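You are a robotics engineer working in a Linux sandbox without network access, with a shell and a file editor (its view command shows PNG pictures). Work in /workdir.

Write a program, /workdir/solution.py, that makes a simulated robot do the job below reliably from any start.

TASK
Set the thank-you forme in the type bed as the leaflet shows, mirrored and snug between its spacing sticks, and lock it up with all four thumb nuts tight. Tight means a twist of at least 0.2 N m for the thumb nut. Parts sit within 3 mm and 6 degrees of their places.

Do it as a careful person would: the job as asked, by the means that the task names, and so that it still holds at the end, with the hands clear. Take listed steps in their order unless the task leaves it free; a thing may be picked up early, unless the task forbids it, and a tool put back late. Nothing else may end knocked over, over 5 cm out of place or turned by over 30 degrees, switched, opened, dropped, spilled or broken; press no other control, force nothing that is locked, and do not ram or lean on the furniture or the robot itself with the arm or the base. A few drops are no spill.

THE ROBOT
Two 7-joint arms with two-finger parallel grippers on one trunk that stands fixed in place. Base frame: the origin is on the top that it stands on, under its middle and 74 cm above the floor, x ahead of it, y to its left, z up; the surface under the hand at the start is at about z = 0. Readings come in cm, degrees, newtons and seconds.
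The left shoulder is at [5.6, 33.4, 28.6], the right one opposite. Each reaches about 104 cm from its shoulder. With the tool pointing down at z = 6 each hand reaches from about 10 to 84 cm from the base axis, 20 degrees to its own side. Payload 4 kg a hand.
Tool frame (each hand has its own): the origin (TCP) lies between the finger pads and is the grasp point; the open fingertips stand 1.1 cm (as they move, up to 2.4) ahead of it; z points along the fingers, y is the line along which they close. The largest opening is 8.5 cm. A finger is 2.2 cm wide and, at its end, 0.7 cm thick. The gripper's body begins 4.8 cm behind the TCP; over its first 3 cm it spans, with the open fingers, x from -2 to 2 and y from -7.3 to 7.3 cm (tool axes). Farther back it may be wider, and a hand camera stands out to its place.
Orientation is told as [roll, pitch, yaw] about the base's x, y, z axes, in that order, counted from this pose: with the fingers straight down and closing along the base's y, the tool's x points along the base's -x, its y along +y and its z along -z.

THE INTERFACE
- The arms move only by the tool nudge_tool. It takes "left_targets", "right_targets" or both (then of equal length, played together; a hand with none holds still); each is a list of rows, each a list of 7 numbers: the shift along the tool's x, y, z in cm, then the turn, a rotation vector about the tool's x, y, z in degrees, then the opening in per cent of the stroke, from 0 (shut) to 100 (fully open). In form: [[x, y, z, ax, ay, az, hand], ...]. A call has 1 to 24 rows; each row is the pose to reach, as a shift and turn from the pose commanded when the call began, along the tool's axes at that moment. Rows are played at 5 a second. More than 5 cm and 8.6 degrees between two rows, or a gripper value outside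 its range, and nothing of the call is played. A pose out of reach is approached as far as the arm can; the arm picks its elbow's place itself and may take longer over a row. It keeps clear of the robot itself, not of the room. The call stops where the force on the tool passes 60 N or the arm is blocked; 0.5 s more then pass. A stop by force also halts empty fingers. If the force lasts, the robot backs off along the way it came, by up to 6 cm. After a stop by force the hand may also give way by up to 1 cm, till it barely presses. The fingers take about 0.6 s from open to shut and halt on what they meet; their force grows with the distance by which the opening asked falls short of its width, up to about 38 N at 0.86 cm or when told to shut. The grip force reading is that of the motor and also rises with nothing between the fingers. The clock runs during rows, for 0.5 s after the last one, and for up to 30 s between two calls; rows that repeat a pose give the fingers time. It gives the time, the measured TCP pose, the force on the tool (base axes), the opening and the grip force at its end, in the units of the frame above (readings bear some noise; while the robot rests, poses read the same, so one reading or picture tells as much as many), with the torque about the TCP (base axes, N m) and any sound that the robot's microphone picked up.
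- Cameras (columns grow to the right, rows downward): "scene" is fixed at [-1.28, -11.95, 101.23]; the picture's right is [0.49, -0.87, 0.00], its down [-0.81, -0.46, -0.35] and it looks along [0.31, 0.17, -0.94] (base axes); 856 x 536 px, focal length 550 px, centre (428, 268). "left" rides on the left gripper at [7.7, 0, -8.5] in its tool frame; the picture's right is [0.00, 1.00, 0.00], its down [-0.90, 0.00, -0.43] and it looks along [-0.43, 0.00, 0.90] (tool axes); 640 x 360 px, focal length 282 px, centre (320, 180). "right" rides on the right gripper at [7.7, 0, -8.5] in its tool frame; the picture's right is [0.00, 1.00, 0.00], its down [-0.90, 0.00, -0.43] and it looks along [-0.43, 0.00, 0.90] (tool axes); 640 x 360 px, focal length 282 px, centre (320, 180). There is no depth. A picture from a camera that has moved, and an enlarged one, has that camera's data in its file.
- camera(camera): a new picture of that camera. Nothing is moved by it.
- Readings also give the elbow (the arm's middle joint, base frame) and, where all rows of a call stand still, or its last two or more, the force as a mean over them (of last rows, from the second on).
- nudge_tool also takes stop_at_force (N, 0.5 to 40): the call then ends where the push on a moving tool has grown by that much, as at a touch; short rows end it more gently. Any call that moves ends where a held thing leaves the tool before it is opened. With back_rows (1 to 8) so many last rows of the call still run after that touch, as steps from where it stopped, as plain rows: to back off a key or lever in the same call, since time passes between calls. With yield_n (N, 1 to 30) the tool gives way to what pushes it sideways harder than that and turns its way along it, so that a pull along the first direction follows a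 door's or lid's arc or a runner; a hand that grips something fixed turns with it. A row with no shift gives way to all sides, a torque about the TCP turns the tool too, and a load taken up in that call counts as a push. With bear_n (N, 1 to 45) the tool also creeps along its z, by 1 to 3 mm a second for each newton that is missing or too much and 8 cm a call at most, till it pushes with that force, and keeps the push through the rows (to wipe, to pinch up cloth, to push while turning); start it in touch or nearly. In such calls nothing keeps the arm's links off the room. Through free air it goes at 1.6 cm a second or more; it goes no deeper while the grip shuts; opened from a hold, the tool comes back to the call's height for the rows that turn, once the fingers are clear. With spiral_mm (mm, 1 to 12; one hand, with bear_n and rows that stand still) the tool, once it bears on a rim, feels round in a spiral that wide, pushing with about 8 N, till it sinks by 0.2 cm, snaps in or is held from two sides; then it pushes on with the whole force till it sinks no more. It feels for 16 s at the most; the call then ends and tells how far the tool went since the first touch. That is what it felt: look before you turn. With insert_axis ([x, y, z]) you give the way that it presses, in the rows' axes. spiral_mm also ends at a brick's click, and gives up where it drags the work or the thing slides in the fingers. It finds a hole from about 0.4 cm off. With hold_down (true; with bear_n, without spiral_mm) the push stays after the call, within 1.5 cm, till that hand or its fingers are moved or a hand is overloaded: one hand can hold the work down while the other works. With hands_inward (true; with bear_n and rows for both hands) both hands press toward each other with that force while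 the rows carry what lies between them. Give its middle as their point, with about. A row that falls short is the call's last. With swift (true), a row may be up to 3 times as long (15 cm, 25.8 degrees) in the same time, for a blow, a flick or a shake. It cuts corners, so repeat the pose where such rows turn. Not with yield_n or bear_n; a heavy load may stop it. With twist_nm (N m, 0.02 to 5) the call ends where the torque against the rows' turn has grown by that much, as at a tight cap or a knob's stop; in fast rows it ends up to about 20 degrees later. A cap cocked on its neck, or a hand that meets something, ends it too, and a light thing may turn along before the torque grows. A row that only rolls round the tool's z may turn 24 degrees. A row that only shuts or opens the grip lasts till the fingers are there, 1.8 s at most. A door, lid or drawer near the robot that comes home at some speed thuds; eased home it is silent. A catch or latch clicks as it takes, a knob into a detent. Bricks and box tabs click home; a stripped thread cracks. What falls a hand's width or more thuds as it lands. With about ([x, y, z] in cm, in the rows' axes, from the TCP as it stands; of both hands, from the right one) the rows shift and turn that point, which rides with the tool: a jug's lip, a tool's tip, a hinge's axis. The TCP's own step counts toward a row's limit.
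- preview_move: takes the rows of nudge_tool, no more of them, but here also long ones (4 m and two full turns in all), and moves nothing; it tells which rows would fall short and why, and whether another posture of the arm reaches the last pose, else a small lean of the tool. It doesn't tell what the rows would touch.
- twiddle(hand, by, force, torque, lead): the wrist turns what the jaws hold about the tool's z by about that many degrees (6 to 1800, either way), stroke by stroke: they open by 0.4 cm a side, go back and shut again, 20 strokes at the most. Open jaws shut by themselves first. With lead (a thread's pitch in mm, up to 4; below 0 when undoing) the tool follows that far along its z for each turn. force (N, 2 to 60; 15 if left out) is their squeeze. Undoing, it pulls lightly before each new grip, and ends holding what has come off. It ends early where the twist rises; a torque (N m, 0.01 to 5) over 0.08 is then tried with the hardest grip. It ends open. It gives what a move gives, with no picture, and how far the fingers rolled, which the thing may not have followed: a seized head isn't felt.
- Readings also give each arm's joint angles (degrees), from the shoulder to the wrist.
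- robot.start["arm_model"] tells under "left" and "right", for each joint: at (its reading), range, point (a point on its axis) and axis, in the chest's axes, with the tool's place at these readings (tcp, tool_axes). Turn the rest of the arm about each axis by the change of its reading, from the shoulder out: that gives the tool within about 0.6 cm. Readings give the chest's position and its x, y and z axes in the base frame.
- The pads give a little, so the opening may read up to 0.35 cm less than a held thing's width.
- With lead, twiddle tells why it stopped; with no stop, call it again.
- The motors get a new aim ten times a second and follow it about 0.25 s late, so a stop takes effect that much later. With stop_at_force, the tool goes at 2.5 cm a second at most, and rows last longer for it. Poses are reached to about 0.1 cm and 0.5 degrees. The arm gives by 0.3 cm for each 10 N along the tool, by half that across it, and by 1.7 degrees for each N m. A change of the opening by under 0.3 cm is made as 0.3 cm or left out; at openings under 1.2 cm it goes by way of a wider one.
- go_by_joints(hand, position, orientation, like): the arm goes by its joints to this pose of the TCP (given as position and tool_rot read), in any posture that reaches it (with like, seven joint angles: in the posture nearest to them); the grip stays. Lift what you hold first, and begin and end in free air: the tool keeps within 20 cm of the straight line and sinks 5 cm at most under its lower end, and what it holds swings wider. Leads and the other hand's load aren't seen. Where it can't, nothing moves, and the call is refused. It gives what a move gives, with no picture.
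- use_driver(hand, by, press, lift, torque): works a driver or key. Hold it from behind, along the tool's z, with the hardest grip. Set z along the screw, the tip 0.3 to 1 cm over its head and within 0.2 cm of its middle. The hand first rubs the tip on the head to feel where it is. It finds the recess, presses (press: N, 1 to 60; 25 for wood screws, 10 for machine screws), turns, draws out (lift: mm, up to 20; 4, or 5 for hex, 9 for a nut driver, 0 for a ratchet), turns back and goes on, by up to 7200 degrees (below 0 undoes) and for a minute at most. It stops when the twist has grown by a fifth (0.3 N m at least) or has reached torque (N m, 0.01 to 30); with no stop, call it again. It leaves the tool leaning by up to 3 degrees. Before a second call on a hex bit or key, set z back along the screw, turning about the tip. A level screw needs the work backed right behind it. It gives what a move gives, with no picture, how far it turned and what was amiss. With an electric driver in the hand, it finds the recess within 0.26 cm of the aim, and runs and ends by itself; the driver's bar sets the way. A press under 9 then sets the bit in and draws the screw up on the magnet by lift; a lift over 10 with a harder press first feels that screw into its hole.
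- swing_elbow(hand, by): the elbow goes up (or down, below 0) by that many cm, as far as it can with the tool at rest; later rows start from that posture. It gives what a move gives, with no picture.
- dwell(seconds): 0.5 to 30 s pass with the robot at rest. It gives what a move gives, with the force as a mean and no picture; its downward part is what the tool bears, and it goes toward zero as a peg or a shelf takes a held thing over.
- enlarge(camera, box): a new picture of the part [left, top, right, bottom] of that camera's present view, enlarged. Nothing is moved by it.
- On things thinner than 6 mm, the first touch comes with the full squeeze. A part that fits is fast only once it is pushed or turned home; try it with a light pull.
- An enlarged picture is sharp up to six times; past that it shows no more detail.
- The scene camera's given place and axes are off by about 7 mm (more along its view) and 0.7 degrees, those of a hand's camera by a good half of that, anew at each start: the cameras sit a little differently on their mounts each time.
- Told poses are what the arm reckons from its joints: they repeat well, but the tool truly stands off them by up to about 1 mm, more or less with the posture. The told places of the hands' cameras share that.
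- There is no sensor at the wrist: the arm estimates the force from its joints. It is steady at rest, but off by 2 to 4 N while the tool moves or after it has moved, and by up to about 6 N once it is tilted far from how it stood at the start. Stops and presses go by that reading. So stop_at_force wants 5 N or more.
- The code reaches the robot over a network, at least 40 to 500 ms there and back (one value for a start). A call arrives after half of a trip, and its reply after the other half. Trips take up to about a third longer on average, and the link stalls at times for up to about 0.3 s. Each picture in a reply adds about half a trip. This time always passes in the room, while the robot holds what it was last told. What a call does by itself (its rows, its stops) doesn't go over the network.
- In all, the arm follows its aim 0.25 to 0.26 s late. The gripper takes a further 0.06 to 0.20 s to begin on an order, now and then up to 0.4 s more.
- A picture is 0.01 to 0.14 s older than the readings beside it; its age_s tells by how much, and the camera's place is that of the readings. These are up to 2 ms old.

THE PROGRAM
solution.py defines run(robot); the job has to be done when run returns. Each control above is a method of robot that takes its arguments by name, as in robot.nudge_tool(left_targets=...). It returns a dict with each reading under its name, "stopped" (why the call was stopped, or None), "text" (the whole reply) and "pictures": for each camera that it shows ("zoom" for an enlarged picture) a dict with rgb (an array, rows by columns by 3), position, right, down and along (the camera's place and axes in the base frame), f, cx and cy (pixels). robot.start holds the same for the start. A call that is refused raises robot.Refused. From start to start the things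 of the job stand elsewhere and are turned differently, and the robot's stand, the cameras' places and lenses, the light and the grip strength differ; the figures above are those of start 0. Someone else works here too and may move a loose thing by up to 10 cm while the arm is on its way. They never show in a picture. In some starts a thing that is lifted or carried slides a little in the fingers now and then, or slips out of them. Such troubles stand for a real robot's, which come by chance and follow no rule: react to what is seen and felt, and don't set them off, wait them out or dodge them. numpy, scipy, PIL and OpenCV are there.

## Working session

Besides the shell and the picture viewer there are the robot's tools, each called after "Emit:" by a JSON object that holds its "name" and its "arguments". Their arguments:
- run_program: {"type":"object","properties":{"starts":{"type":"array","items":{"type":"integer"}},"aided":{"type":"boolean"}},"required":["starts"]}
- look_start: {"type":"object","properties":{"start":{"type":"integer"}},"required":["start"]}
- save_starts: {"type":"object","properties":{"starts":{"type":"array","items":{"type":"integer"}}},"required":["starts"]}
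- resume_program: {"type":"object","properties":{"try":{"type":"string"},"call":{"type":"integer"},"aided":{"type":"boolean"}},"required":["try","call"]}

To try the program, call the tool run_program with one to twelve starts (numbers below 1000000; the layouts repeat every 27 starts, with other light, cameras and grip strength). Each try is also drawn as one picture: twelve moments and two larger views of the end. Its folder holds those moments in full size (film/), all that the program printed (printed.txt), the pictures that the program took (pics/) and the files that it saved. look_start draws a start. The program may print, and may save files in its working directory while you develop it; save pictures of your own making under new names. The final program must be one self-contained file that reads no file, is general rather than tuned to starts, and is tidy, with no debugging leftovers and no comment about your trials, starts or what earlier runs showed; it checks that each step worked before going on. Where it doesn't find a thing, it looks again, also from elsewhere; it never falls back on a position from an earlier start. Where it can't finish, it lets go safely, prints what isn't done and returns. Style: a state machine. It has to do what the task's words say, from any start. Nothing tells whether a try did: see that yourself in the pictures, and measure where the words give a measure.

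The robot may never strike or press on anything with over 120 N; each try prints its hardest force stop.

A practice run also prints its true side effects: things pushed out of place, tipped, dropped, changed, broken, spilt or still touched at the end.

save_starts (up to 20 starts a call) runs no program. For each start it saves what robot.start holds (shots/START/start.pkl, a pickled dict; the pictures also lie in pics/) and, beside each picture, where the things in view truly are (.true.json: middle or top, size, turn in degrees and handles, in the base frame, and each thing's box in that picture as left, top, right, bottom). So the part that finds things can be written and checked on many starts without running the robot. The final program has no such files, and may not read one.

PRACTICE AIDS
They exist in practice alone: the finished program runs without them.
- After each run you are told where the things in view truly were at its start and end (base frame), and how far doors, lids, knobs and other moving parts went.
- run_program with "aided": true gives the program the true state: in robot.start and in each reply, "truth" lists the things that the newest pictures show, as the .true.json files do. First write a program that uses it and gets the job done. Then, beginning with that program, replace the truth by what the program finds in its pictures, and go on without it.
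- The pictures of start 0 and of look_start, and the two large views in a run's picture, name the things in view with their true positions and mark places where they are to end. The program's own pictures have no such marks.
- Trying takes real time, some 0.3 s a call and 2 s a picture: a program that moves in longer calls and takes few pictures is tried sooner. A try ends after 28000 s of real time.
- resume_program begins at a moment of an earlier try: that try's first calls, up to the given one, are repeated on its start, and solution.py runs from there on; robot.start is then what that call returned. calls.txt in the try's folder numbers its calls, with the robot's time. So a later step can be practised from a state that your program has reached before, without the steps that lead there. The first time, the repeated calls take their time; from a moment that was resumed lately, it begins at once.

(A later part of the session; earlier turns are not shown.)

```bash
cd /workdir/dev; sed -n 1,480p p4_job.py
```

```text
# ---------------------------------------------------------------- gripping

UP = np.array([0, 0, 1.0])
SMALL_LEANS, LARGE_LEANS = range(-35, 36, 5), range(-60, 61, 5)


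def twins(shape, pose):
    """The poses in which a part looks the same as in this one."""
    step = {"stick": 180, "nut": 30}.get(shape.kind, 360)
    return [pose @ turn(z=yaw) for yaw in range(0, 360, step)]


def deviation(shape, pose, goal):
    """How far a part is from a goal, as a shift and a turn in the goal's axes."""
    if shape is NUT:
        pose = pose @ turn(z=-heading((inv(goal) @ pose)[:, 0]))
    if shape.name in (STICK.name, "H", "O") and pose[:3, 0] @ goal[:3, 0] < 0:
        pose = pose @ turn(z=180)
    return between(goal, pose)


def settled(thing):
    """The thing as it would lie flat, with the least turn."""
    axes = thing.pose[:3, :3].T
    if thing.shape is NUT:
        axes = [axes[2], unit(np.cross(axes[2], np.cross(UP, axes[2])))]
    axis = max([*axes, *np.negative(axes)], key=lambda axis: axis[2])
    tilt = unit(np.cross(axis, UP)) * np.degrees(np.arccos(min(axis[2], 1)))
    return Thing(thing.shape, moved(thing.pose, (0, 0, 0, *tilt)))


def righted(thing):
    """A tumbled thing after the quarter turn that brings it nearer to standing right way up."""
    pose = settled(thing).pose
    axes = [np.cross(pose[:3, 2], UP), pose[:3, 1], pose[:3, 2]]
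    axis = next(axis for axis in axes
                if norm(axis[:2]) > 0.9 and np.abs(axis @ pose[:3, :3]) @ thing.shape.size < STROKE)
    return Thing(thing.shape, moved(pose, (0, 0, 0, *(90 * axis))))


@dataclass
class Grip:
    """A way to hold a part: its pose in the tool's frame, and its width between the pads.

    With a cant, the hand is tipped toward one finger as it takes the part."""
    cost: float
    held: np.ndarray
    width: float
    cant: float

    def tool(self, pose):
        return pose @ inv(self.held)

    def taking(self, pose):
        tips = shift(z=fingertip(self.width))
        return self.tool(pose) @ tips @ turn(x=self.cant) @ inv(tips)


def grips(thing, tips, leans=None, cants=(0,)):
    """Ways to grip a thing from above, with the fingertips at these heights over its foot.

    Without leans the grip is square: upright, in the middle and across the thing's own y."""
    flat = settled(thing)
    shape, pose, foot = flat.shape, flat.pose, flat.foot
    height = 2 * (pose[2, 3] - foot)
    if shape is not NUT:
        jaws = [(12 * (axis != 1), heading(pose[:, axis]), shape.size[axis])
                for axis in (range(3) if leans else [1])
                if abs(pose[2, axis]) < 0.5 and shape.size[axis] < STROKE]
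    elif abs(pose[2, 2]) < 0.5:
        jaws = [(0, heading(pose[:, 2]) + 90, shape.size[0])]
    else:
        jaws = [(0, heading(pose[:, 0]) + yaw, shape.size[0]) for yaw in range(0, 180, 30)]
    far = 2.5 if shape.size[0] > STROKE > height else 0.45
    found = []
    for (cost, yaw, width), side, tip, lean, offset, cant in product(
            jaws, (-90, 90), tips, leans or [0], (0, far, -far) if leans else [0], cants):
        level = foot + max(tip, 0.2 + 1.1 * abs(np.sin(np.radians(lean))) + 0.4 * abs(cant), height - 3.5)
        tool = (shift(*pose[:2, 3], level) @ turn(z=yaw + side) @ shift(offset) @ turn(y=lean)
                @ DOWN @ shift(z=-fingertip(width)))
        found.append(Grip(cost + 12 * (offset != 0) + 15 * (tip != tips[0]) + 40 * abs(cant),
                          inv(tool) @ pose, width, 50 * cant / (width + 1.5)))
    return found


def carrying_grips(thing, leans=SMALL_LEANS, cants=(0,)):
    return grips(thing, (0.75, 1.35) if thing.shape.kind == "sort" else (0.3, 0.85), leans, cants)


def touches(thing):
    """Ways to set the shut fingertips on the middle of a thing's highest face or edge."""
    points = apply(thing.pose, thing.shape.body)
    top = shift(*points[points[:, 2] > points[:, 2].max() - 0.2].mean(axis=0))
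    tools = [top @ shift(z=1.1 * abs(np.sin(np.radians(lean)))) @ turn(z=yaw) @ turn(y=lean) @ DOWN
             @ shift(z=-fingertip(0)) for yaw, lean in product(range(0, 360, 15), SMALL_LEANS)]
    return [Grip(0, inv(tool) @ thing.pose, 0, 0) for tool in tools]


def hand_room(tool, width, opening, boxes):
    """The least distance of the hand from the boxes while the fingers move from a width to an opening."""
    fingers = apply(tool, [point for gap in np.linspace(width, opening, 3) for point in finger_points(gap)])
    centres = np.vstack([fingers, apply(tool, HAND_BALLS[3:, :3])])
    radii = np.r_[np.zeros(len(fingers)), HAND_BALLS[3:, 3]]
    return np.min(np.array([centres[:, 2], *(box_distance(centres, *box) for box in boxes)]) - radii)


@dataclass
class Transfer:
    """A planned move of the present thing, and the state that ends it."""
    arm: Arm
    grip: Grip
    opening: float
    goal: np.ndarray
    finish: object


# ---------------------------------------------------------------- the job

# Where to look for parts, in the bed's frame: beside it, then before it and on its other side.
SURVEY = [(38, 12), (8, 32), (-14, 6), (-16, 28), (-37, 26), (-36, 2)]
CLEAR_HEIGHT = 8      # of the hand over a grip, on its way to it or from it
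HOVER_HEIGHT = 3      # of the hand over a grip, for the last look at the part
CARRY_HEIGHT = 4.6    # of a carried part's foot over the table: over the studs and nuts
SLACK = 0.2           # how far each finger opens to let go
SNUG = 0.12           # how far past touching a push is aimed; the arm gives by that much
THREAD = 0.6          # how far a nut runs down its stud
SEATED, TIGHT = 0.25, 0.5     # torques on a nut in N m, with a margin for the error of the reading
LAST_PULL = 66        # over two facets of a nut's rim, so that even a slipping grip gives all that it can
FIRM_GRIP = 35        # newtons; a weaker grip slips on a nut not far above the torque that is asked
MOST_TRIES, MOST_TROUBLES = 16, 20


def around(point, radius):
    return np.add(point, np.c_[circle(radius, corners=8), np.zeros(8)])


def works_at(arm, tool):
    return arm.reaches(tool) and arm.reaches(raised(tool, CLEAR_HEIGHT))


class Job:
    """The state machine. Each state is a method that returns the next one."""

    def __init__(self, robot):
        self.rig = Rig(robot)
        self.arm = self.rig.arms[0]
        self.slots = leaflet_slots()
        self.bed = self.leaflet = self.case = None
        self.things, self.survey_views = [], []
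        self.slot = self.thing = self.transfer = self.missing = None
        self.jammed = False
        self.troubles = 0

    def run(self):
        state = self.find_bed
        while state:
            try:
                state = state()
            except (Trouble, ValueError, cv2.error) as trouble:
                print(f"{state.__name__}: {trouble}")
                self.troubles += 1
                if state == self.finish:
                    break
                state = self.recover if self.troubles < MOST_TROUBLES else self.finish
        left = [slot.label for slot in self.slots if not slot.done]
        print(f"Not done: {', '.join(left)}." if left else "The forme is set and locked up.")

    # ---- what is known of the table

    def placed(self, slot):
        """The part of a slot as it sits when it is in place."""
        return Thing(slot.shape, self.bed @ slot.pose)

    def known(self, kind=None):
        """The loose and the placed parts, or those of one kind."""
        things = self.things + [self.placed(slot) for slot in self.slots if slot.filled]
        return [thing for thing in things if thing is not self.thing and kind in (None, thing.shape.kind)]

    def higher_than(self, thing):
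        return [other for other in self.known() if other.pose[2, 3] > thing.pose[2, 3] + 0.25]

    def is_new(self, thing):
        return all(norm(thing.pose[:3, 3] - old.pose[:3, 3]) > 1.1 for old in self.known(thing.shape.kind))

    def lacks(self, shape):
        return (sum(thing.shape is shape for thing in self.things)
                < sum(slot.shape is shape and not slot.filled for slot in self.slots))

    def in_bed(self, pose, margin=0):
        offset = (inv(self.bed) @ pose)[:2, 3] - BED_MIDDLE[:2]
        return bool(np.all(np.abs(offset) < BED.size[:2] / 2 + margin))

    def on_table(self, pose):
        """Whether a place is off the robot and the leaflet, whose pictures look like the parts."""
        return all(box_distance(pose[:3, 3], *box[:2]) > -0.5 for box in self.rig.obstacles)

    def floor(self, pose):
        """The level of the table, the case's floor or the bed's plate under a pose."""
        if self.in_bed(pose):
            return PLATE_Z
        return float(levels(pose[:3, 3], [(self.case.pose, CASE.size)] if self.case else []))

    def boxes(self, pose, radius=14):
        """What stands round a pose, the present thing apart."""
        boxes = [(self.bed @ place, size) for place, size in BED_BOXES]
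        boxes += [(self.case.pose @ place, size) for place, size in CASE_BOXES if self.case]
        boxes += [(thing.pose, size) for thing in self.known() for size in thing.shape.boxes]
        return [box for box in boxes if box_distance((*pose[:2, 3], 1), *box) < radius]

    def remember(self, seen):
        for thing in seen:
            if not any(slot.filled and slot.shape is thing.shape and apart(self.bed @ slot.pose, thing.pose) < 1.5
                       for slot in self.slots):
                self.things = [old for old in self.things if apart(old.pose, thing.pose) > 1.1] + [thing]

    def lose(self, shape, place):
        """Forgets the present thing and has it looked for, starting at a place."""
        self.things = [thing for thing in self.things if thing is not self.thing]
        self.missing = shape, np.array([*place[:2, 3], 0])
        return self.search

    def doubt_forme(self):
        """Marks the parts of the forme that can be seen whole, to be looked at again."""
        for slot, following in zip(self.slots, self.slots[1:]):
            slot.doubted = slot.filled and (slot.shape.kind == "sort" or slot.shape is STICK and not following.filled)

    def sits_in(self, slot, thing):
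        error = deviation(slot.shape, thing.pose, self.bed @ slot.pose)
        if slot.shape is NUT:
            return norm(error[:2]) < 0.5 and error[2] < THREAD + 0.4 and thing.pose[2, 2] > 0.95
        return norm(error[:2]) < (0.3 if slot.shape is BAR else 0.22) and error[2] < 0.3 and norm(error[3:]) < 3

    def before_slot(self, thing):
        """Whether a sort or stick stands on the plate, ready to be slid into its slot."""
        x, y, z, *turned = deviation(thing.shape, thing.pose, self.bed @ self.slot.pose)
        return (thing.shape.kind in ("sort", "stick") and thing.upright
                and -0.4 < x < 2.5 and -0.4 < y < 4.6 and abs(z) < 0.3 and norm(turned) < 12)

    def free_spots(self, thing):
        """Poses for a thing on bare table, near it and toward the bed first."""
        bare = [(view, view.mask("table")) for view in self.survey_views]
        grid = np.array(list(product(np.linspace(-1, 1, 9), repeat=3))) * (thing.shape.size / 2 + 2.5)
        middle = apply(self.bed, BED_MIDDLE)[:2]
        places = sorted(product(np.arange(18, 60, 3.0), np.arange(-45, 50, 3.0)),
                        key=lambda place: norm(place - thing.pose[:2, 3]) + 0.5 * norm(place - middle))
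        for place, yaw in product(places, (0, 45, -45, 90, -90, 135, -135, 180)):
            pose = turn(z=yaw) @ thing.pose
            pose[:3, 3] = *place, thing.pose[2, 3] - thing.foot
            area = apply(pose, grid) * (1, 1, 0)
            if (np.any([sample(mask, view.project(area)[None])[0] for view, mask in bare], axis=0).all()
                    and all(box_distance(area + (0, 0, 0.7), *box[:2]).min() > 0.6
                            for box in self.boxes(pose) + self.rig.obstacles)):
                yield pose

    # ---- looking

    def look_at(self, point, height, unlike=()):
        """Brings a camera over the point: as squarely as it can, or else from other sides than these views."""
        sights = [(point - view.pose[:3, 3])[:2] / height for view in unlike]
        options = []
        for arm, yaw, lean, ahead, aside in product(self.rig.arms, range(0, 360, 30), (0, 12, -12, 24, -24),
                                                    (0.15, 0.45), (0, 0.4, -0.4)):
            outward = heading(point - arm.shoulder)
            attitude = turn(z=outward) @ turn(y=lean) @ turn(z=yaw - outward) @ DOWN
            sight = apply(turn(z=yaw), (ahead, aside, -1))
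            x, y, z = sight @ (attitude @ CAMERA)[:3, :3]
            tool = shift(*(point - sight * height - apply(attitude, CAMERA[:3, 3]))) @ attitude
            if abs(x / z) < 0.55 and -0.12 < y / z < 0.1 and arm.reaches(tool, 2):
                slant = -min(norm(sight[:2] - other) for other in sights) if sights else norm(sight[:2])
                options.append((60 * slant + abs(lean) + self.effort(arm, tool), arm, tool))
        if not options:
            raise Trouble("no camera can be brought there")
        _, arm, tool = min(options, key=lambda option: option[0])
        self.arm, arm.opening = arm, STROKE
        arm.travel(tool)

    def look_at_bed(self, radius=0):
        """Renews the bed's pose from where the hand is, searching within a radius. Tells whether it was seen."""
        view = self.arm.look(apply(self.bed, BED_MIDDLE + BED.corners * (1 + radius / 10)))
        level = raised(self.bed, -self.bed[2, 3])
        view.hide(self.known())
        if self.arm.holding:
            view.hide([Thing(self.thing.shape, self.arm.pose @ self.transfer.grip.held)])
        bed = fit(BED, level, [view], (0.1, 0.1, 0.03, 0.02, 0.02, 0.1), 0.3)
        if bed.quality < 0.7:
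            nearby = [level @ shift(*step) for step in product(range(-radius, radius + 1, 3), repeat=2)]
            pushed = best_fit(BED, nearby, [view], (1, 1, 0.03, 0.02, 0.02, 3), 2)
            bed = pushed if pushed.quality > max(0.7, bed.quality + 0.15) else bed
        if bed.quality > GOOD_FIT:
            self.bed = shift(*bed.pose[:3, 3]) @ turn(z=heading(bed.pose[:, 0]))
        return bed.quality > GOOD_FIT

    def overlook_bed(self):
        """Looks down on the whole bed, which may have been pushed out of its place."""
        self.look_at(apply(self.bed, (7, 6, PLATE_Z)), 26)
        self.look_at_bed(9)

    def scan(self, point, height, radius, sorts):
        """Looks down on the table round a point. Returns the view, if any, and the parts that lie flat."""
        try:
            self.look_at(point, height)
        except Trouble:
            return None, []
        view = self.arm.look(around(point, radius))
        self.survey_views = (self.survey_views + [view])[:14]
        for pose, length, width in view.blobs("case", 0):
            if abs(length - CASE.size[0]) < 3 and abs(width - CASE.size[1]) < 3:
                case = best_fit(CASE, [pose, pose @ turn(z=90)], [view], reach=2)
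                if case.quality > GOOD_FIT and view.shows(apply(case.pose, CASE.edges[:, 0])).mean() > 0.76:
                    self.case = case
        seen = find_plain_parts(view, self.floor)
        for rivals in islice(match_glyphs(view, point, radius, self.floor), 18) if sorts else ():
            place = rivals[0].pose[:3, 3]
            if self.on_table(rivals[0].pose):
                seen += find_sorts(self.arm.look(around(place, 3.5)), place, 1.5, self.floor)
        return view, sorted((thing for thing in seen if self.on_table(thing.pose)), key=lambda thing: thing.quality)

    def silhouettes(self, shape, pose, views):
        supports = [(place, size) for place, size in self.boxes(pose, shape.size.max() / 2 + 2)
                    if max(size[:2]) > 0.6 or shape is not BAR]
        return Silhouettes(shape, views, self.known(shape.kind), supports)

    def examine(self, shape, pose):
        """Looks at a place from three sides. Returns the new part there, whichever way up it lies, or None."""
        point, views = np.array([*pose[:2, 3], 2]), []
        for _ in range(3):
            self.look_at(point, 20, views)
            views.append(self.arm.look(around(point, shape.size.max() / 2 + 3)))
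        silhouettes = self.silhouettes(shape, pose, views)
        thing = silhouettes.anywhere(pose)
        if thing.quality < FAIR_FIT or not self.is_new(thing):
            return None
        if shape.kind != "sort":
            thing = silhouettes.sharpened(thing.pose)
            if shape is not NUT and thing.pose[2, 2] < 0:
                thing.pose = thing.pose @ turn(y=180)
        elif thing.pose[2, 2] > 0.99:
            flat = settled(thing)
            support = levels(apply(flat.pose, 0.85 * shape.body), silhouettes.supports).max()
            flat.pose = raised(flat.pose, support - flat.foot)
            return next(filter(None, (self.see_again(view, flat) for view in views)), None)
        return thing if thing.quality > FAIR_FIT else None

    def see_again(self, view, thing):
        """The thing as the view shows it near its known pose, or None."""
        shape = thing.shape
        if shape.kind == "sort" and not thing.upright:
            seen = self.silhouettes(shape, thing.pose, [view]).near(thing.pose)
            return seen if seen.quality > FAIR_FIT else None
        view.hide(self.higher_than(thing))
        if shape.kind == "sort":
            sorts = find_sorts(view, thing.pose[:3, 3], 1.2, lambda _: thing.foot)
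            seen = next((sort for sort in sorts if sort.shape is shape), None)
        else:
            seen = best_fit(shape, lookalikes(shape, thing.pose), [view])
        if seen is None or seen.quality < FAIR_FIT:
            return None
        # An H all but looks the same turned round; the first close looks settle which way it lies.
        if shape.name != "H" or self.in_bed(seen.pose) or self.slot.tries > 4:
            seen.pose = thing.pose @ motion(deviation(shape, seen.pose, thing.pose))
        return seen

    def measure_hold(self):
        """Sees how the thing sits in the fingers, in which it may have slid."""
        arm, grip, shape = self.arm, self.transfer.grip, self.thing.shape
        if not arm.holding:
            raise Trouble(f"the {shape.name} has left the fingers")
        pads = arm.pose @ shift(z=fingertip(grip.width) - 0.5)
        from_pads = inv(pads) @ arm.pose @ grip.held
        view = arm.look(apply(pads @ from_pads, 1.2 * shape.corners))

        def local_pose(x, view):
            return inv(view.pose) @ pads @ motion(x) @ from_pads

        x, quality = fit_edges(shape, [view], local_pose, (0.3, 0.03, 0.3, 0.1, 0.3, 0.2), 0.5)
        if x[2] < 0.25:
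            x, quality = fit_edges(shape, [view], local_pose, (0.3, 0.03, 0.005, 0.1, 0.1, 0.2), 0.25)
        if quality > 0.45:
            grip.held = inv(arm.pose) @ pads @ motion(x) @ from_pads

    # ---- planning

    def effort(self, arm, tool):
        """A cost for bringing an arm to a pose from where it is."""
        return 8 * (arm is not self.arm) + abs(arm.stance(tool)[5] - arm.roll) / 30 + arm.strain(tool)

    def handiest(self, ways):
        """The arm and the pose, of those given, that take the least effort."""
        ways = [way for way in ways if works_at(*way)]
        if not ways:
            raise Trouble("no hand reaches there")
        return min(ways, key=lambda way: self.effort(*way))

    def plan(self, thing, options, goals, finish):
        """The cheapest Transfer that takes the thing to the first goal that can be reached, or None."""
        picks, boxes = [], self.boxes(thing.pose)
        for grip in options:
            tool = grip.taking(thing.pose)
            arms = [arm for arm in self.rig.arms if works_at(arm, tool)]
            spare = next((spare for spare in (1.4, 0.9, 0.6, 0.4)
                          if arms and hand_room(tool, grip.width, grip.width + 1.6 * spare, boxes) > 0.05), None)
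            if spare:
                cost = grip.cost + 14 / spare + 60 * norm(tool[:2, 2]) + sum(
                    50 * (tool[:3, 1] @ failed[:3, 1]) ** 2 / (1 + 2 * norm(tool[:3, 3] - failed[:3, 3]))
                    for failed in self.slot.failed_grips)
                picks += [(cost + self.effort(arm, tool), arm, grip, grip.width + spare) for arm in arms]
        for goal in goals if picks else ():
            boxes, best, least = self.boxes(goal), None, np.inf
            alike = [goal] if finish == self.drag else twins(thing.shape, goal)
            for (cost, arm, grip, opening), twin in product(sorted(picks, key=lambda pick: pick[0]), alike):
                tool = grip.tool(twin)
                if (cost < least and works_at(arm, tool) and cost + arm.strain(tool) < least
                        and hand_room(tool, grip.width, grip.width + 2 * SLACK, boxes) > 0.03):
                    best, least = Transfer(arm, grip, opening, twin, finish), cost + arm.strain(tool)
            if best:
                return best
        return None

    def plan_fitting(self, thing):
        """The move that ends with a sort, bar or nut in its slot."""
        shape, goal = thing.shape, self.bed @ self.slot.pose
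        if not thing.upright:
            return None
        if shape is BAR:
            return self.plan(thing, grips(thing, [0.55]), [raised(goal, rise) for rise in (1.05, 1.9)], self.lay_bar)
        if shape is NUT:
            return self.plan(thing, grips(thing, [0.45]), [goal], self.start_nut)
        options = grips(thing, STICK.size[2] + np.array([0.14, 0.4]))
        for grip in options:
            grip.held = grip.held @ shift(-0.2)
        return self.plan(thing, options, [goal], self.slide_sort)

    def plan_entry(self, thing):
        """The move that stands a sort or stick on the plate before its slot."""
        offsets = ([(0.35, 2.1)] if thing.shape is STICK
                   else [(0.3, 1.6), (0.3, 2.5), (0.8, 1.6), (1.8, 1.6), (1.8, 3.9)])
        goals = [self.bed @ self.slot.pose @ shift(*offset) for offset in offsets]
        return self.plan(thing, carrying_grips(thing), goals, self.put_down)

    def plan_righting(self, thing):
        """The move that gives a tumbled part a quarter turn."""
        goals = islice(self.free_spots(righted(thing)), 160)
        return self.plan(thing, carrying_grips(thing, LARGE_LEANS), goals, self.put_down)

    def plan_aside(self, thing, onward=lambda thing: True):
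        """The move that lays the thing on bare table, where onward has a move for it."""
        def goals():
            spots = islice(self.free_spots(settled(thing)), 400)
            return islice((spot for spot in spots if onward(Thing(thing.shape, spot))), 40)

        return (self.plan(thing, carrying_grips(thing), goals(), self.put_down)
                or self.plan(thing, carrying_grips(thing, LARGE_LEANS, (0, -1, 1)), goals(), self.put_down))

    def plan_drag(self, thing):
        """The move that draws the thing along under the fingertips, to where it can be gripped."""
        def suits(goal):
            way = [apply(pose, thing.shape.body) for pose in np.linspace(thing.pose, goal, 10)[1:]]
            return (all(box_distance(np.add(way, (0, 0, 0.3)), pose, size).min() > rounding
                        for pose, size, rounding in obstacles)
                    and self.plan(Thing(thing.shape, goal), carrying_grips(thing), [goal], None))

        obstacles = self.rig.obstacles + [(*box, 0) for box in self.boxes(thing.pose, 20)]
        goals = (shift(*step) @ thing.pose for length in (9, 4, 13) for step in circle(length, corners=12))
        return self.plan(thing, touches(thing), filter(suits, goals), self.drag)

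    def plan_levelling(self, thing):
        """The move that presses down the high side of a thing that hangs aslant, as a bar cocked on its studs."""
        rise = 2 * (settled(thing).foot - thing.foot)
        return self.plan(thing, touches(thing), [raised(thing.pose, -rise)], self.drag) if rise > 0.3 else None

    def plan_approach(self, thing):
        """The next move of the thing toward its slot."""
        if not settled(thing).upright:
            onward = self.plan_righting
        else:
            onward = self.plan_fitting if thing.shape in (BAR, NUT) else self.plan_entry
        return onward(thing) or self.plan_aside(thing, onward) or self.plan_drag(thing) or self.plan_levelling(thing)

    # ---- handling
```

```bash
cd /workdir/dev; sed -n 480,910p p4_job.py
```

```text
    def let_go(self):
        arm = self.arm
        self.thing.pose = self.transfer.goal
        arm.set_fingers(max(arm.gap, self.transfer.grip.width) + 2 * SLACK)
        arm.line(raised(arm.pose, 0.8), raised(arm.pose, 2.2), raised(arm.pose, CLEAR_HEIGHT))

    def pusher(self, slot, x, y, z, yaw):
        """The tool's pose with the shut fingertips at a place in a stick's slot."""
        return self.bed @ slot.pose @ shift(x, y, z + fingertip(0) - 0.25) @ turn(z=yaw) @ DOWN

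    def reach_over(self, slot):
        """Brings a hand over a stick's slot. Returns its turn against the slot."""
        self.arm, tool = self.handiest((arm, self.pusher(slot, 4, 1, 0, yaw))
                                       for arm in self.rig.arms for yaw in (0, 180)
                                       if all(works_at(arm, self.pusher(slot, x, 2, 0, yaw)) for x in (0, 9)))
        self.arm.opening = STROKE
        yaw = heading(-(inv(self.bed) @ tool)[:, 0])
        self.arm.travel(self.pusher(slot, 0, 1, CLEAR_HEIGHT, yaw))
        self.look_at_bed()
        return yaw

    def push_home(self, slot, offset, yaw):
        """Pushes a stick up to the line above it and along to the side fence, where the fingers have room."""
        arm = self.arm
        end, side = STICK.size[:2] / 2 + 1.12
        x, y = np.maximum(offset, 0) + 0.55
        arm.set_fingers(0)
        for start, stop in (((0, side + y), (0, side - SNUG)), ((end + x, 0.7), (end - SNUG, 0.7))):
            start, stop = (self.pusher(slot, *place, 0, yaw) for place in (start, stop))
            if hand_room(start, 0, 0, self.boxes(start)) > 0:
                if arm.line(raised(start, 3.5)) or arm.feel(start):
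                    raise Trouble("the fingers met something on their way down")
                if arm.feel(stop, stop, stop, start, step=0.3):
                    arm.line(start)
                arm.line(raised(start, 3.5))
        arm.line(self.pusher(slot, 0, 0, CLEAR_HEIGHT, yaw), step=3)
        arm.set_fingers(STROKE)

    def thread_on(self):
        """Lowers the held part over the tips of its studs."""
        arm, shape, grip = self.arm, self.thing.shape, self.transfer.grip
        goal = self.placed(self.slot)
        if shape is NUT:
            goal.pose = goal.pose @ turn(z=heading((inv(goal.pose) @ arm.pose @ grip.held)[:, 0]))
        touch = raised(grip.tool(goal.pose), STUD_Z - goal.foot)
        arm.feel(raised(touch, 0.35))
        arm.feel(raised(touch, -0.55), step=0.15)
        if arm.pose[2, 3] > touch[2, 3] - 0.3:
            arm.feel_round()
        if arm.pose[2, 3] > touch[2, 3] - 0.3 or apart(arm.pose, touch) > 0.5:
            raise Trouble(f"the {shape.name} did not go onto its stud")

    def reach_round_nut(self):
        """Lowers the open fingers round the nut on its stud, with room to turn it. Returns the tool's pose."""
        loose = Thing(NUT, raised(self.bed @ self.slot.pose, THREAD))
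        ways = product(self.rig.arms, [grip.tool(loose.pose) for grip in grips(loose, [0.3])])
        arm, tool = self.handiest((arm, tool) for arm, tool in ways if arm.reaches(tool @ turn(z=LAST_PULL)))
        self.arm, arm.opening = arm, NUT.size[0] + 1
        arm.travel(raised(tool, CLEAR_HEIGHT))
        place = inv(self.bed) @ tool
        self.look_at_bed()
        tool = self.bed @ place
        if arm.line(raised(tool, 2)) or arm.feel(tool):
            raise Trouble("the fingers met something on their way down")
        return tool

    def leave_nut(self):
        self.arm.line(raised(self.arm.pose, 2.5))
        self.arm.opening = STROKE
        self.arm.line(raised(self.arm.pose, CLEAR_HEIGHT - 2.5))

    # ---- states

    def find_bed(self):
        for arm in self.rig.arms:
            self.bed = find_bed(arm.look())
            if self.bed is not None:
                return self.find_leaflet
        for bearing, arm in product((25, 0, 50), self.rig.arms):
            for yaw in (60, 100):
                arm.fly(shift(*arm.shoulder[:2], 34) @ turn(z=-arm.side * bearing) @ shift(30)
                        @ turn(z=-arm.side * (yaw - bearing / 2)) @ turn(y=-12) @ DOWN)
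                self.bed = find_bed(arm.look())
                if self.bed is not None:
                    return self.find_leaflet
        raise Trouble("the bed is not to be seen")

    def find_leaflet(self):
        """Locates the leaflet with the scene camera, and once more with the arms out of its view."""
        for _ in range(2):
            view = View(self.rig.call("camera", camera="scene")["pictures"]["scene"])
            self.leaflet = find_leaflet([view], self.bed)
            self.rig.learn_room(self.bed, *self.leaflet)
            for arm in self.rig.arms:
                arm.park()
        return self.calibrate

    def calibrate(self):
        """Finds how each camera sits on its mount, and how it sees the table, from views of the bed."""
        for self.arm in self.rig.arms[::-1]:
            arm, middle = self.arm, apply(self.bed, BED_MIDDLE)
            facing = shift(*middle) @ turn(z=heading(middle - arm.shoulder))
            rolls = np.array([-135, -80, -25, 25, 80, 135]) * (1 if arm.roll < 0 else -1)
            views = []
            for roll, aside, height in zip(rolls, (8, -8, 8, -8, 8, -8), (20, 10, 20, 10, 10, 20)):
                poses = [facing @ turn(y=-lean) @ turn(z=180 + roll) @ shift(2, y, height) @ DOWN
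                         for lean in (0, 8, -8, 16, -16) for y in (aside, -aside, 0)]
                pose = next(filter(arm.reaches, poses), None)
                if pose is not None:
                    arm.travel(pose)
                    views.append(arm.look(apply(self.bed, BED_MIDDLE + 1.1 * BED.corners)))
            x, quality = fit_edges(
                BED, views, lambda x, view: inv(view.pose @ motion(x[6:])) @ self.bed @ motion(x),
                (2, 2, 0.01, 0.02, 0.02, 5, 0.4, 0.4, 0.6, 0.4, 0.4, 0.4), 1.5)
            if len(views) < 3 or quality < GOOD_FIT:
                raise Trouble("the cameras could not be calibrated on the bed")
            self.bed = self.bed @ motion(x * (1, 1, 0, 0, 0, 1, *[0] * 6))
            arm.mount_error = arm.mount_error @ motion(x[6:])
            rim = apply(self.bed, BED_MIDDLE + (BED.edges[:, 0] - BED_MIDDLE) * (1.25, 1.25, 0))
            colours = np.vstack([sample(view.log_colour, view.project(rim)[None])[0][view.shows(rim)]
                                 for view in views])
            arm.table_colour = np.median(colours - colours[:, 1:2], axis=0)
        self.rig.learn_room(self.bed, *self.leaflet)
        return self.find_case if self.leaflet[1] > 0.8 else self.study_leaflet

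    def study_leaflet(self):
        """Locates the leaflet with the hand cameras, when much of it is hidden from the scene camera."""
        views = []
        for x in (25, 8, -9):
            with suppress(Trouble):
                self.look_at(apply(self.bed, (x, -8, 4)), 34)
                views.append(self.arm.look())
        if views:
            self.leaflet = max(self.leaflet, find_leaflet(views, self.bed), key=lambda found: found[1])
            self.rig.learn_room(self.bed, *self.leaflet)
        return self.find_case

    def find_case(self):
        """Locates the type case, and reads the sorts in it."""
        for spot in [SURVEY[0], *circle(8, SURVEY[0], corners=4), *SURVEY[1:]]:
            self.remember(self.scan(apply(self.bed, (*spot, 0)), 34, 24, False)[1])
            if self.case:
                self.remember(self.scan(self.case.pose[:3, 3], 34, 16, True)[1])
                break
        return self.survey

    def survey(self):
        """Notes where the other parts lie."""
        for spot in SURVEY[1:]:
            self.remember(self.scan(apply(self.bed, (*spot, 0)), 34, 30, False)[1])
        return self.next_step

    def next_step(self):
        """Turns to the first step of the leaflet that is not done."""
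        self.thing = None
        self.slot = next((slot for slot in self.slots if not slot.done), self.slots[-1])
        if any(slot.doubted for slot in self.slots) and not any(self.in_bed(thing.pose) for thing in self.things):
            return self.inspect
        self.slot.tries += 1
        if self.slot.done or self.slot.tries > MOST_TRIES:
            return self.finish
        return self.spin_down if self.slot.filled else self.choose

    def choose(self):
        """Settles on the part to move for the present slot, and on its move."""
        slot, goal = self.slot, self.bed @ self.slot.pose
        candidates = sorted((thing for thing in self.things if thing.shape is slot.shape),
                            key=lambda thing: apart(thing.pose, goal) - 20 * self.in_bed(thing.pose, 2))
        for self.thing in candidates:
            if self.sits_in(slot, self.thing):
                return self.accept
        for self.thing in self.things:
            if self.in_bed(self.thing.pose, 1) and (self.jammed or self.thing.shape is not slot.shape):
                self.transfer = self.plan_aside(self.thing)
                if self.transfer:
                    return self.approach
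        if self.jammed:
            return self.tamp
        self.thing = None
        for self.thing in candidates:
            ready = self.before_slot(self.thing)
            if ready or slot.shape.name == "O":
                self.thing.pose = goal @ motion(deviation(slot.shape, self.thing.pose, goal))
            if ready and slot.shape is STICK:
                return self.push_stick
            self.transfer = ready and self.plan_fitting(self.thing) or self.plan_approach(self.thing)
            if self.transfer:
                return self.approach
        fellows = [thing for thing in self.things if thing.shape.kind == slot.shape.kind]
        return self.lose(slot.shape, (self.thing or next(iter(fellows), self.placed(slot))).pose)

    def search(self):
        """Looks for a missing part: where it was lost, then over the case and the whole table."""
        shape, place = self.missing
        if self.in_bed(shift(*place), 3):
            self.overlook_bed()
        aside = apply(turn(z=140 * self.slot.tries), (5, 0, 0))
        spots = [place] + [apply(self.bed, (*spot, 0)) + aside for spot in SURVEY + [BED_MIDDLE[:2]]]
        if shape.kind == "sort" and self.case:
            spots += [apply(self.case.pose, (*quarter, 0)) for quarter in rectangle(*CASE.size[:2] / 2)]
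        for spot in sorted(spots, key=lambda spot: norm(spot - place)):
            view, seen = self.scan(spot, 30, 18 if shape.kind == "sort" else 25, shape.kind == "sort")
            fresh = [thing for thing in seen[::-1] if thing.shape is shape and self.is_new(thing)]
            self.remember(thing for thing in seen if thing not in fresh and (thing.shape.glyph or self.is_new(thing)))
            patches = view.blobs(shape.kind, 2, self.known(shape.kind) + fresh) if view else []
            strays = [pose for pose, length, _ in patches
                      if 0.4 * shape.size.max() < length < shape.size.max() + 4 and self.on_table(pose)]
            for pose in [thing.pose for thing in fresh] + sorted(strays, key=lambda pose: norm(pose[:3, 3] - spot)):
                if self.lacks(shape):
                    with suppress(Trouble):
                        self.remember(filter(None, [self.examine(shape, pose)]))
            if not self.lacks(shape):
                return self.next_step
        self.slot.tries += 3
        return self.next_step

    def approach(self):
        """Brings the hand over the thing and takes a last close look at it."""
        thing, grip = self.thing, self.transfer.grip
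        arm = self.arm = self.transfer.arm
        arm.opening = self.transfer.opening
        tool = grip.taking(thing.pose)
        self.slot.failed_grips.append(tool)
        arm.travel(raised(tool, CLEAR_HEIGHT))
        self.slot.failed_grips.pop()
        if self.in_bed(thing.pose):
            self.look_at_bed()
        arm.line(raised(tool, HOVER_HEIGHT))
        seen = self.see_again(arm.look(thing.surroundings()), thing)
        if seen:
            change, thing.pose = between(thing.pose, seen.pose), seen.pose
            if norm(change[:3]) < 0.5 and norm(change[3:]) < 5:
                return self.drag if self.transfer.finish == self.drag else self.pick
        arm.line(raised(tool, CLEAR_HEIGHT))
        return self.next_step if seen else self.lose(thing.shape, thing.pose)

    def pick(self):
        """Grips the thing."""
        arm, thing, grip = self.arm, self.thing, self.transfer.grip
        tool = grip.taking(thing.pose)
        self.slot.failed_grips.append(tool)
        if arm.feel(raised(tool, 2.2), tool):
            raise Trouble("the fingers met something on their way down")
        arm.set_fingers(0)
        if abs(arm.gap - grip.width) > (0.35 if thing.upright and not grip.cant else 0.6):
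            arm.set_fingers(self.transfer.opening)
            raise Trouble(f"the fingers did not close squarely on the {thing.shape.name}")
        self.slot.failed_grips.pop()
        grip.held = shift(*between(arm.pose, tool)[:3] * (1, 0, 1)) @ grip.held
        return self.slide_sort if self.transfer.finish == self.slide_sort else self.carry

    def carry(self):
        """Takes the thing over its goal, clear of all that stands on the way."""
        arm, shape, grip = self.arm, self.thing.shape, self.transfer.grip
        here, goal = Thing(shape, arm.pose @ grip.held), Thing(shape, self.transfer.goal)
        arm.load = apply(grip.held, shape.corners)
        stopped = arm.line(raised(arm.pose, max(0, CARRY_HEIGHT - here.foot)), step=1.2)
        if stopped:
            raise Trouble(stopped)
        arm.travel(raised(grip.tool(goal.pose), CARRY_HEIGHT - goal.foot), step=2.5)
        self.measure_hold()
        if self.in_bed(goal.pose):
            place = inv(self.bed) @ goal.pose
            self.look_at_bed()
            self.transfer.goal = self.bed @ place
        return self.transfer.finish

    def put_down(self):
        self.arm.feel(raised(self.transfer.grip.tool(self.transfer.goal), -0.06))
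        self.let_go()
        return self.next_step

    def drag(self):
        """Moves the thing toward its goal under the shut fingertips, and has it looked for there."""
        start, end = (raised(self.transfer.grip.tool(pose), -0.25) for pose in (self.thing.pose, self.transfer.goal))
        self.arm.set_fingers(0)
        self.arm.line(raised(start, 1))
        self.arm.line(start, start, end, step=1, stop_at_force=3 * TOUCH)
        self.arm.line(raised(self.arm.pose, 3))
        self.arm.set_fingers(STROKE)
        self.arm.line(raised(self.arm.pose, CLEAR_HEIGHT - 3))
        return self.lose(self.thing.shape, self.transfer.goal)

    def slide_sort(self):
        """Sets the sort against its neighbour and the stick above its line, with a light push."""
        goal = self.transfer.goal = self.bed @ self.slot.pose
        ahead = between(goal, self.thing.pose)[1]
        way = [self.thing.pose @ shift(z=0.12), goal @ shift(0.25, ahead, 0.12), goal @ shift(0.25, 0.1, 0.08),
               goal @ shift(-SNUG, 0.05, 0.06), goal @ shift(-SNUG, -SNUG, 0.05), goal @ shift(-SNUG / 2, -SNUG / 2)]
        self.arm.feel(*map(self.transfer.grip.tool, way))
        self.let_go()
        return self.check

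    def push_stick(self):
        """Pushes the stick that lies before its slot into it."""
        yaw = self.reach_over(self.slot)
        seen = self.see_again(self.arm.look(self.thing.surroundings()), self.thing)
        if seen is None or not self.before_slot(seen):
            return self.lose(STICK, self.thing.pose)
        self.push_home(self.slot, deviation(STICK, seen.pose, self.bed @ self.slot.pose)[:2], yaw)
        return self.check

    def tamp(self):
        """Closes the forme up at each stick, after a lock bar has found no room beside it."""
        self.thing, self.jammed = None, False
        for slot in self.slots:
            if slot.shape is STICK and slot.filled:
                self.push_home(slot, (0.35, 0.6), self.reach_over(slot))
        self.doubt_forme()
        return self.next_step

    def lay_bar(self):
        """Threads the bar onto its studs as far as the fingers have room, and lets it slide home."""
        arm = self.arm
        self.thread_on()
        arm.feel(raised(arm.pose, self.transfer.grip.tool(self.transfer.goal)[2, 3] - arm.pose[2, 3]), step=0.2)
        self.transfer.goal = self.bed @ self.slot.pose
        self.let_go()
        return self.check

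    def start_nut(self):
        """Sets the nut on its stud, down to where the thread begins."""
        self.thread_on()
        self.let_go()
        return self.check

    def spin_down(self):
        """Spins the nut down its thread until it is seated on the bar."""
        tool = self.reach_round_nut()
        arm = self.arm
        for _ in range(5):
            report = self.rig.call("twiddle", hand=arm.name, by=1800, lead=1, torque=SEATED)["stopped"] or ""
            arm.opening = arm.gap
            if report:
                break
            arm.feel(shift(*tool[:3, 3]) @ turn(z=heading(-arm.pose[:, 0])) @ DOWN)
        self.slot.seated = "torque asked" in report
        self.leave_nut()
        return self.tighten

    def tighten(self):
        """Gives the nut a last pull with the hardest grip. A weak grip takes it farther by turning very slowly."""
        self.reach_round_nut()
        arm = self.arm
        try:
            arm.set_fingers(0)
            if arm.holding:
                weakness = max(0.0, FIRM_GRIP - float(arm.reading("gripper_force")))
                stopped = arm.twist(LAST_PULL, TIGHT, calls=1 + int(1.5 * weakness))
                self.slot.tight = "torque grew" in stopped if stopped else self.slot.seated
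        finally:
            arm.set_fingers(NUT.size[0] + 1)
        self.leave_nut()
        return self.check

    def sees_placed(self, slot):
        """Whether a picture from where the hand is shows the slot's part in its place."""
        goal = self.placed(slot)
        view = self.arm.look(goal.surroundings())
        view.hide(self.higher_than(goal))
        if slot.shape is NUT:
            seen = best_fit(NUT, [goal.pose, raised(goal.pose, THREAD)], [view], (0.04, 0.04, 0.5, 0.1, 0.1, 1), 0.3)
            slot.tight = slot.tight and seen.pose[2, 3] < goal.pose[2, 3] + THREAD / 2
        else:
            seen = fit(slot.shape, goal.pose, [view], reach=0.3)
        return seen.quality > FAIR_FIT and self.sits_in(slot, seen)

    def check(self):
        """Sees whether the part sits in its slot."""
        slot = self.slot
        if self.look_at_bed() and self.sees_placed(slot):
            return self.accept
        self.overlook_bed()
        if self.sees_placed(slot):
            return self.accept
        slot.filled = slot.tight = False
        self.jammed = slot.shape is BAR
        return self.lose(slot.shape, self.bed @ slot.pose)

    def accept(self):
        """Books the part as placed. The forme is looked over when it is complete, and again at the end."""
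        self.slot.filled, self.jammed = True, False
        self.things = [thing for thing in self.things if thing is not self.thing]
        if self.slot.shape in (STICK, NUT) and all(slot.done for slot in self.slots if slot.shape is self.slot.shape):
            self.doubt_forme()
        return self.next_step

    def inspect(self):
        """Looks from above whether the bed and the parts in doubt are still in their places."""
        self.overlook_bed()
        for slot in self.slots:
            doubted, slot.doubted = slot.doubted, False
            if doubted and not self.sees_placed(slot):
                slot.filled = False
                return self.lose(slot.shape, self.bed @ slot.pose)
        return self.next_step

    def recover(self):
        """Puts back what the hand still holds, or else frees the hand and has the part looked for."""
        arm = self.arm
        self.rig.call("dwell", seconds=1)
        if arm.holding:
            goals = (goal for goal in chain([self.thing.pose], self.free_spots(self.thing))
                     if works_at(arm, self.transfer.grip.tool(goal)))
            self.transfer.goal, self.transfer.finish = next(goals, self.thing.pose), self.put_down
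            return self.carry
        place = arm.pose if arm.opening == 0 or self.thing is None else self.thing.pose
        arm.line(raised(arm.pose, max(0, 12 - arm.pose[2, 3])))
        arm.set_fingers(STROKE)
        if self.slot is None:
            return self.find_bed
        if self.in_bed(place, 6):
            self.doubt_forme()
        return self.lose(self.thing.shape, place) if self.thing else self.next_step

    def finish(self):
        """Sets down what is still held and takes both hands away, open."""
        if self.arm.holding:
            self.arm.feel(raised(self.arm.pose, -CARRY_HEIGHT - 1))
            self.let_go()
        for arm in (self.arm, self.arm.other):
            if not arm.parked:
                arm.line(raised(arm.pose, max(0, 12 - arm.pose[2, 3])))
                arm.opening = STROKE
                arm.park()
        return None


def run(robot):
    Job(robot).run()
```

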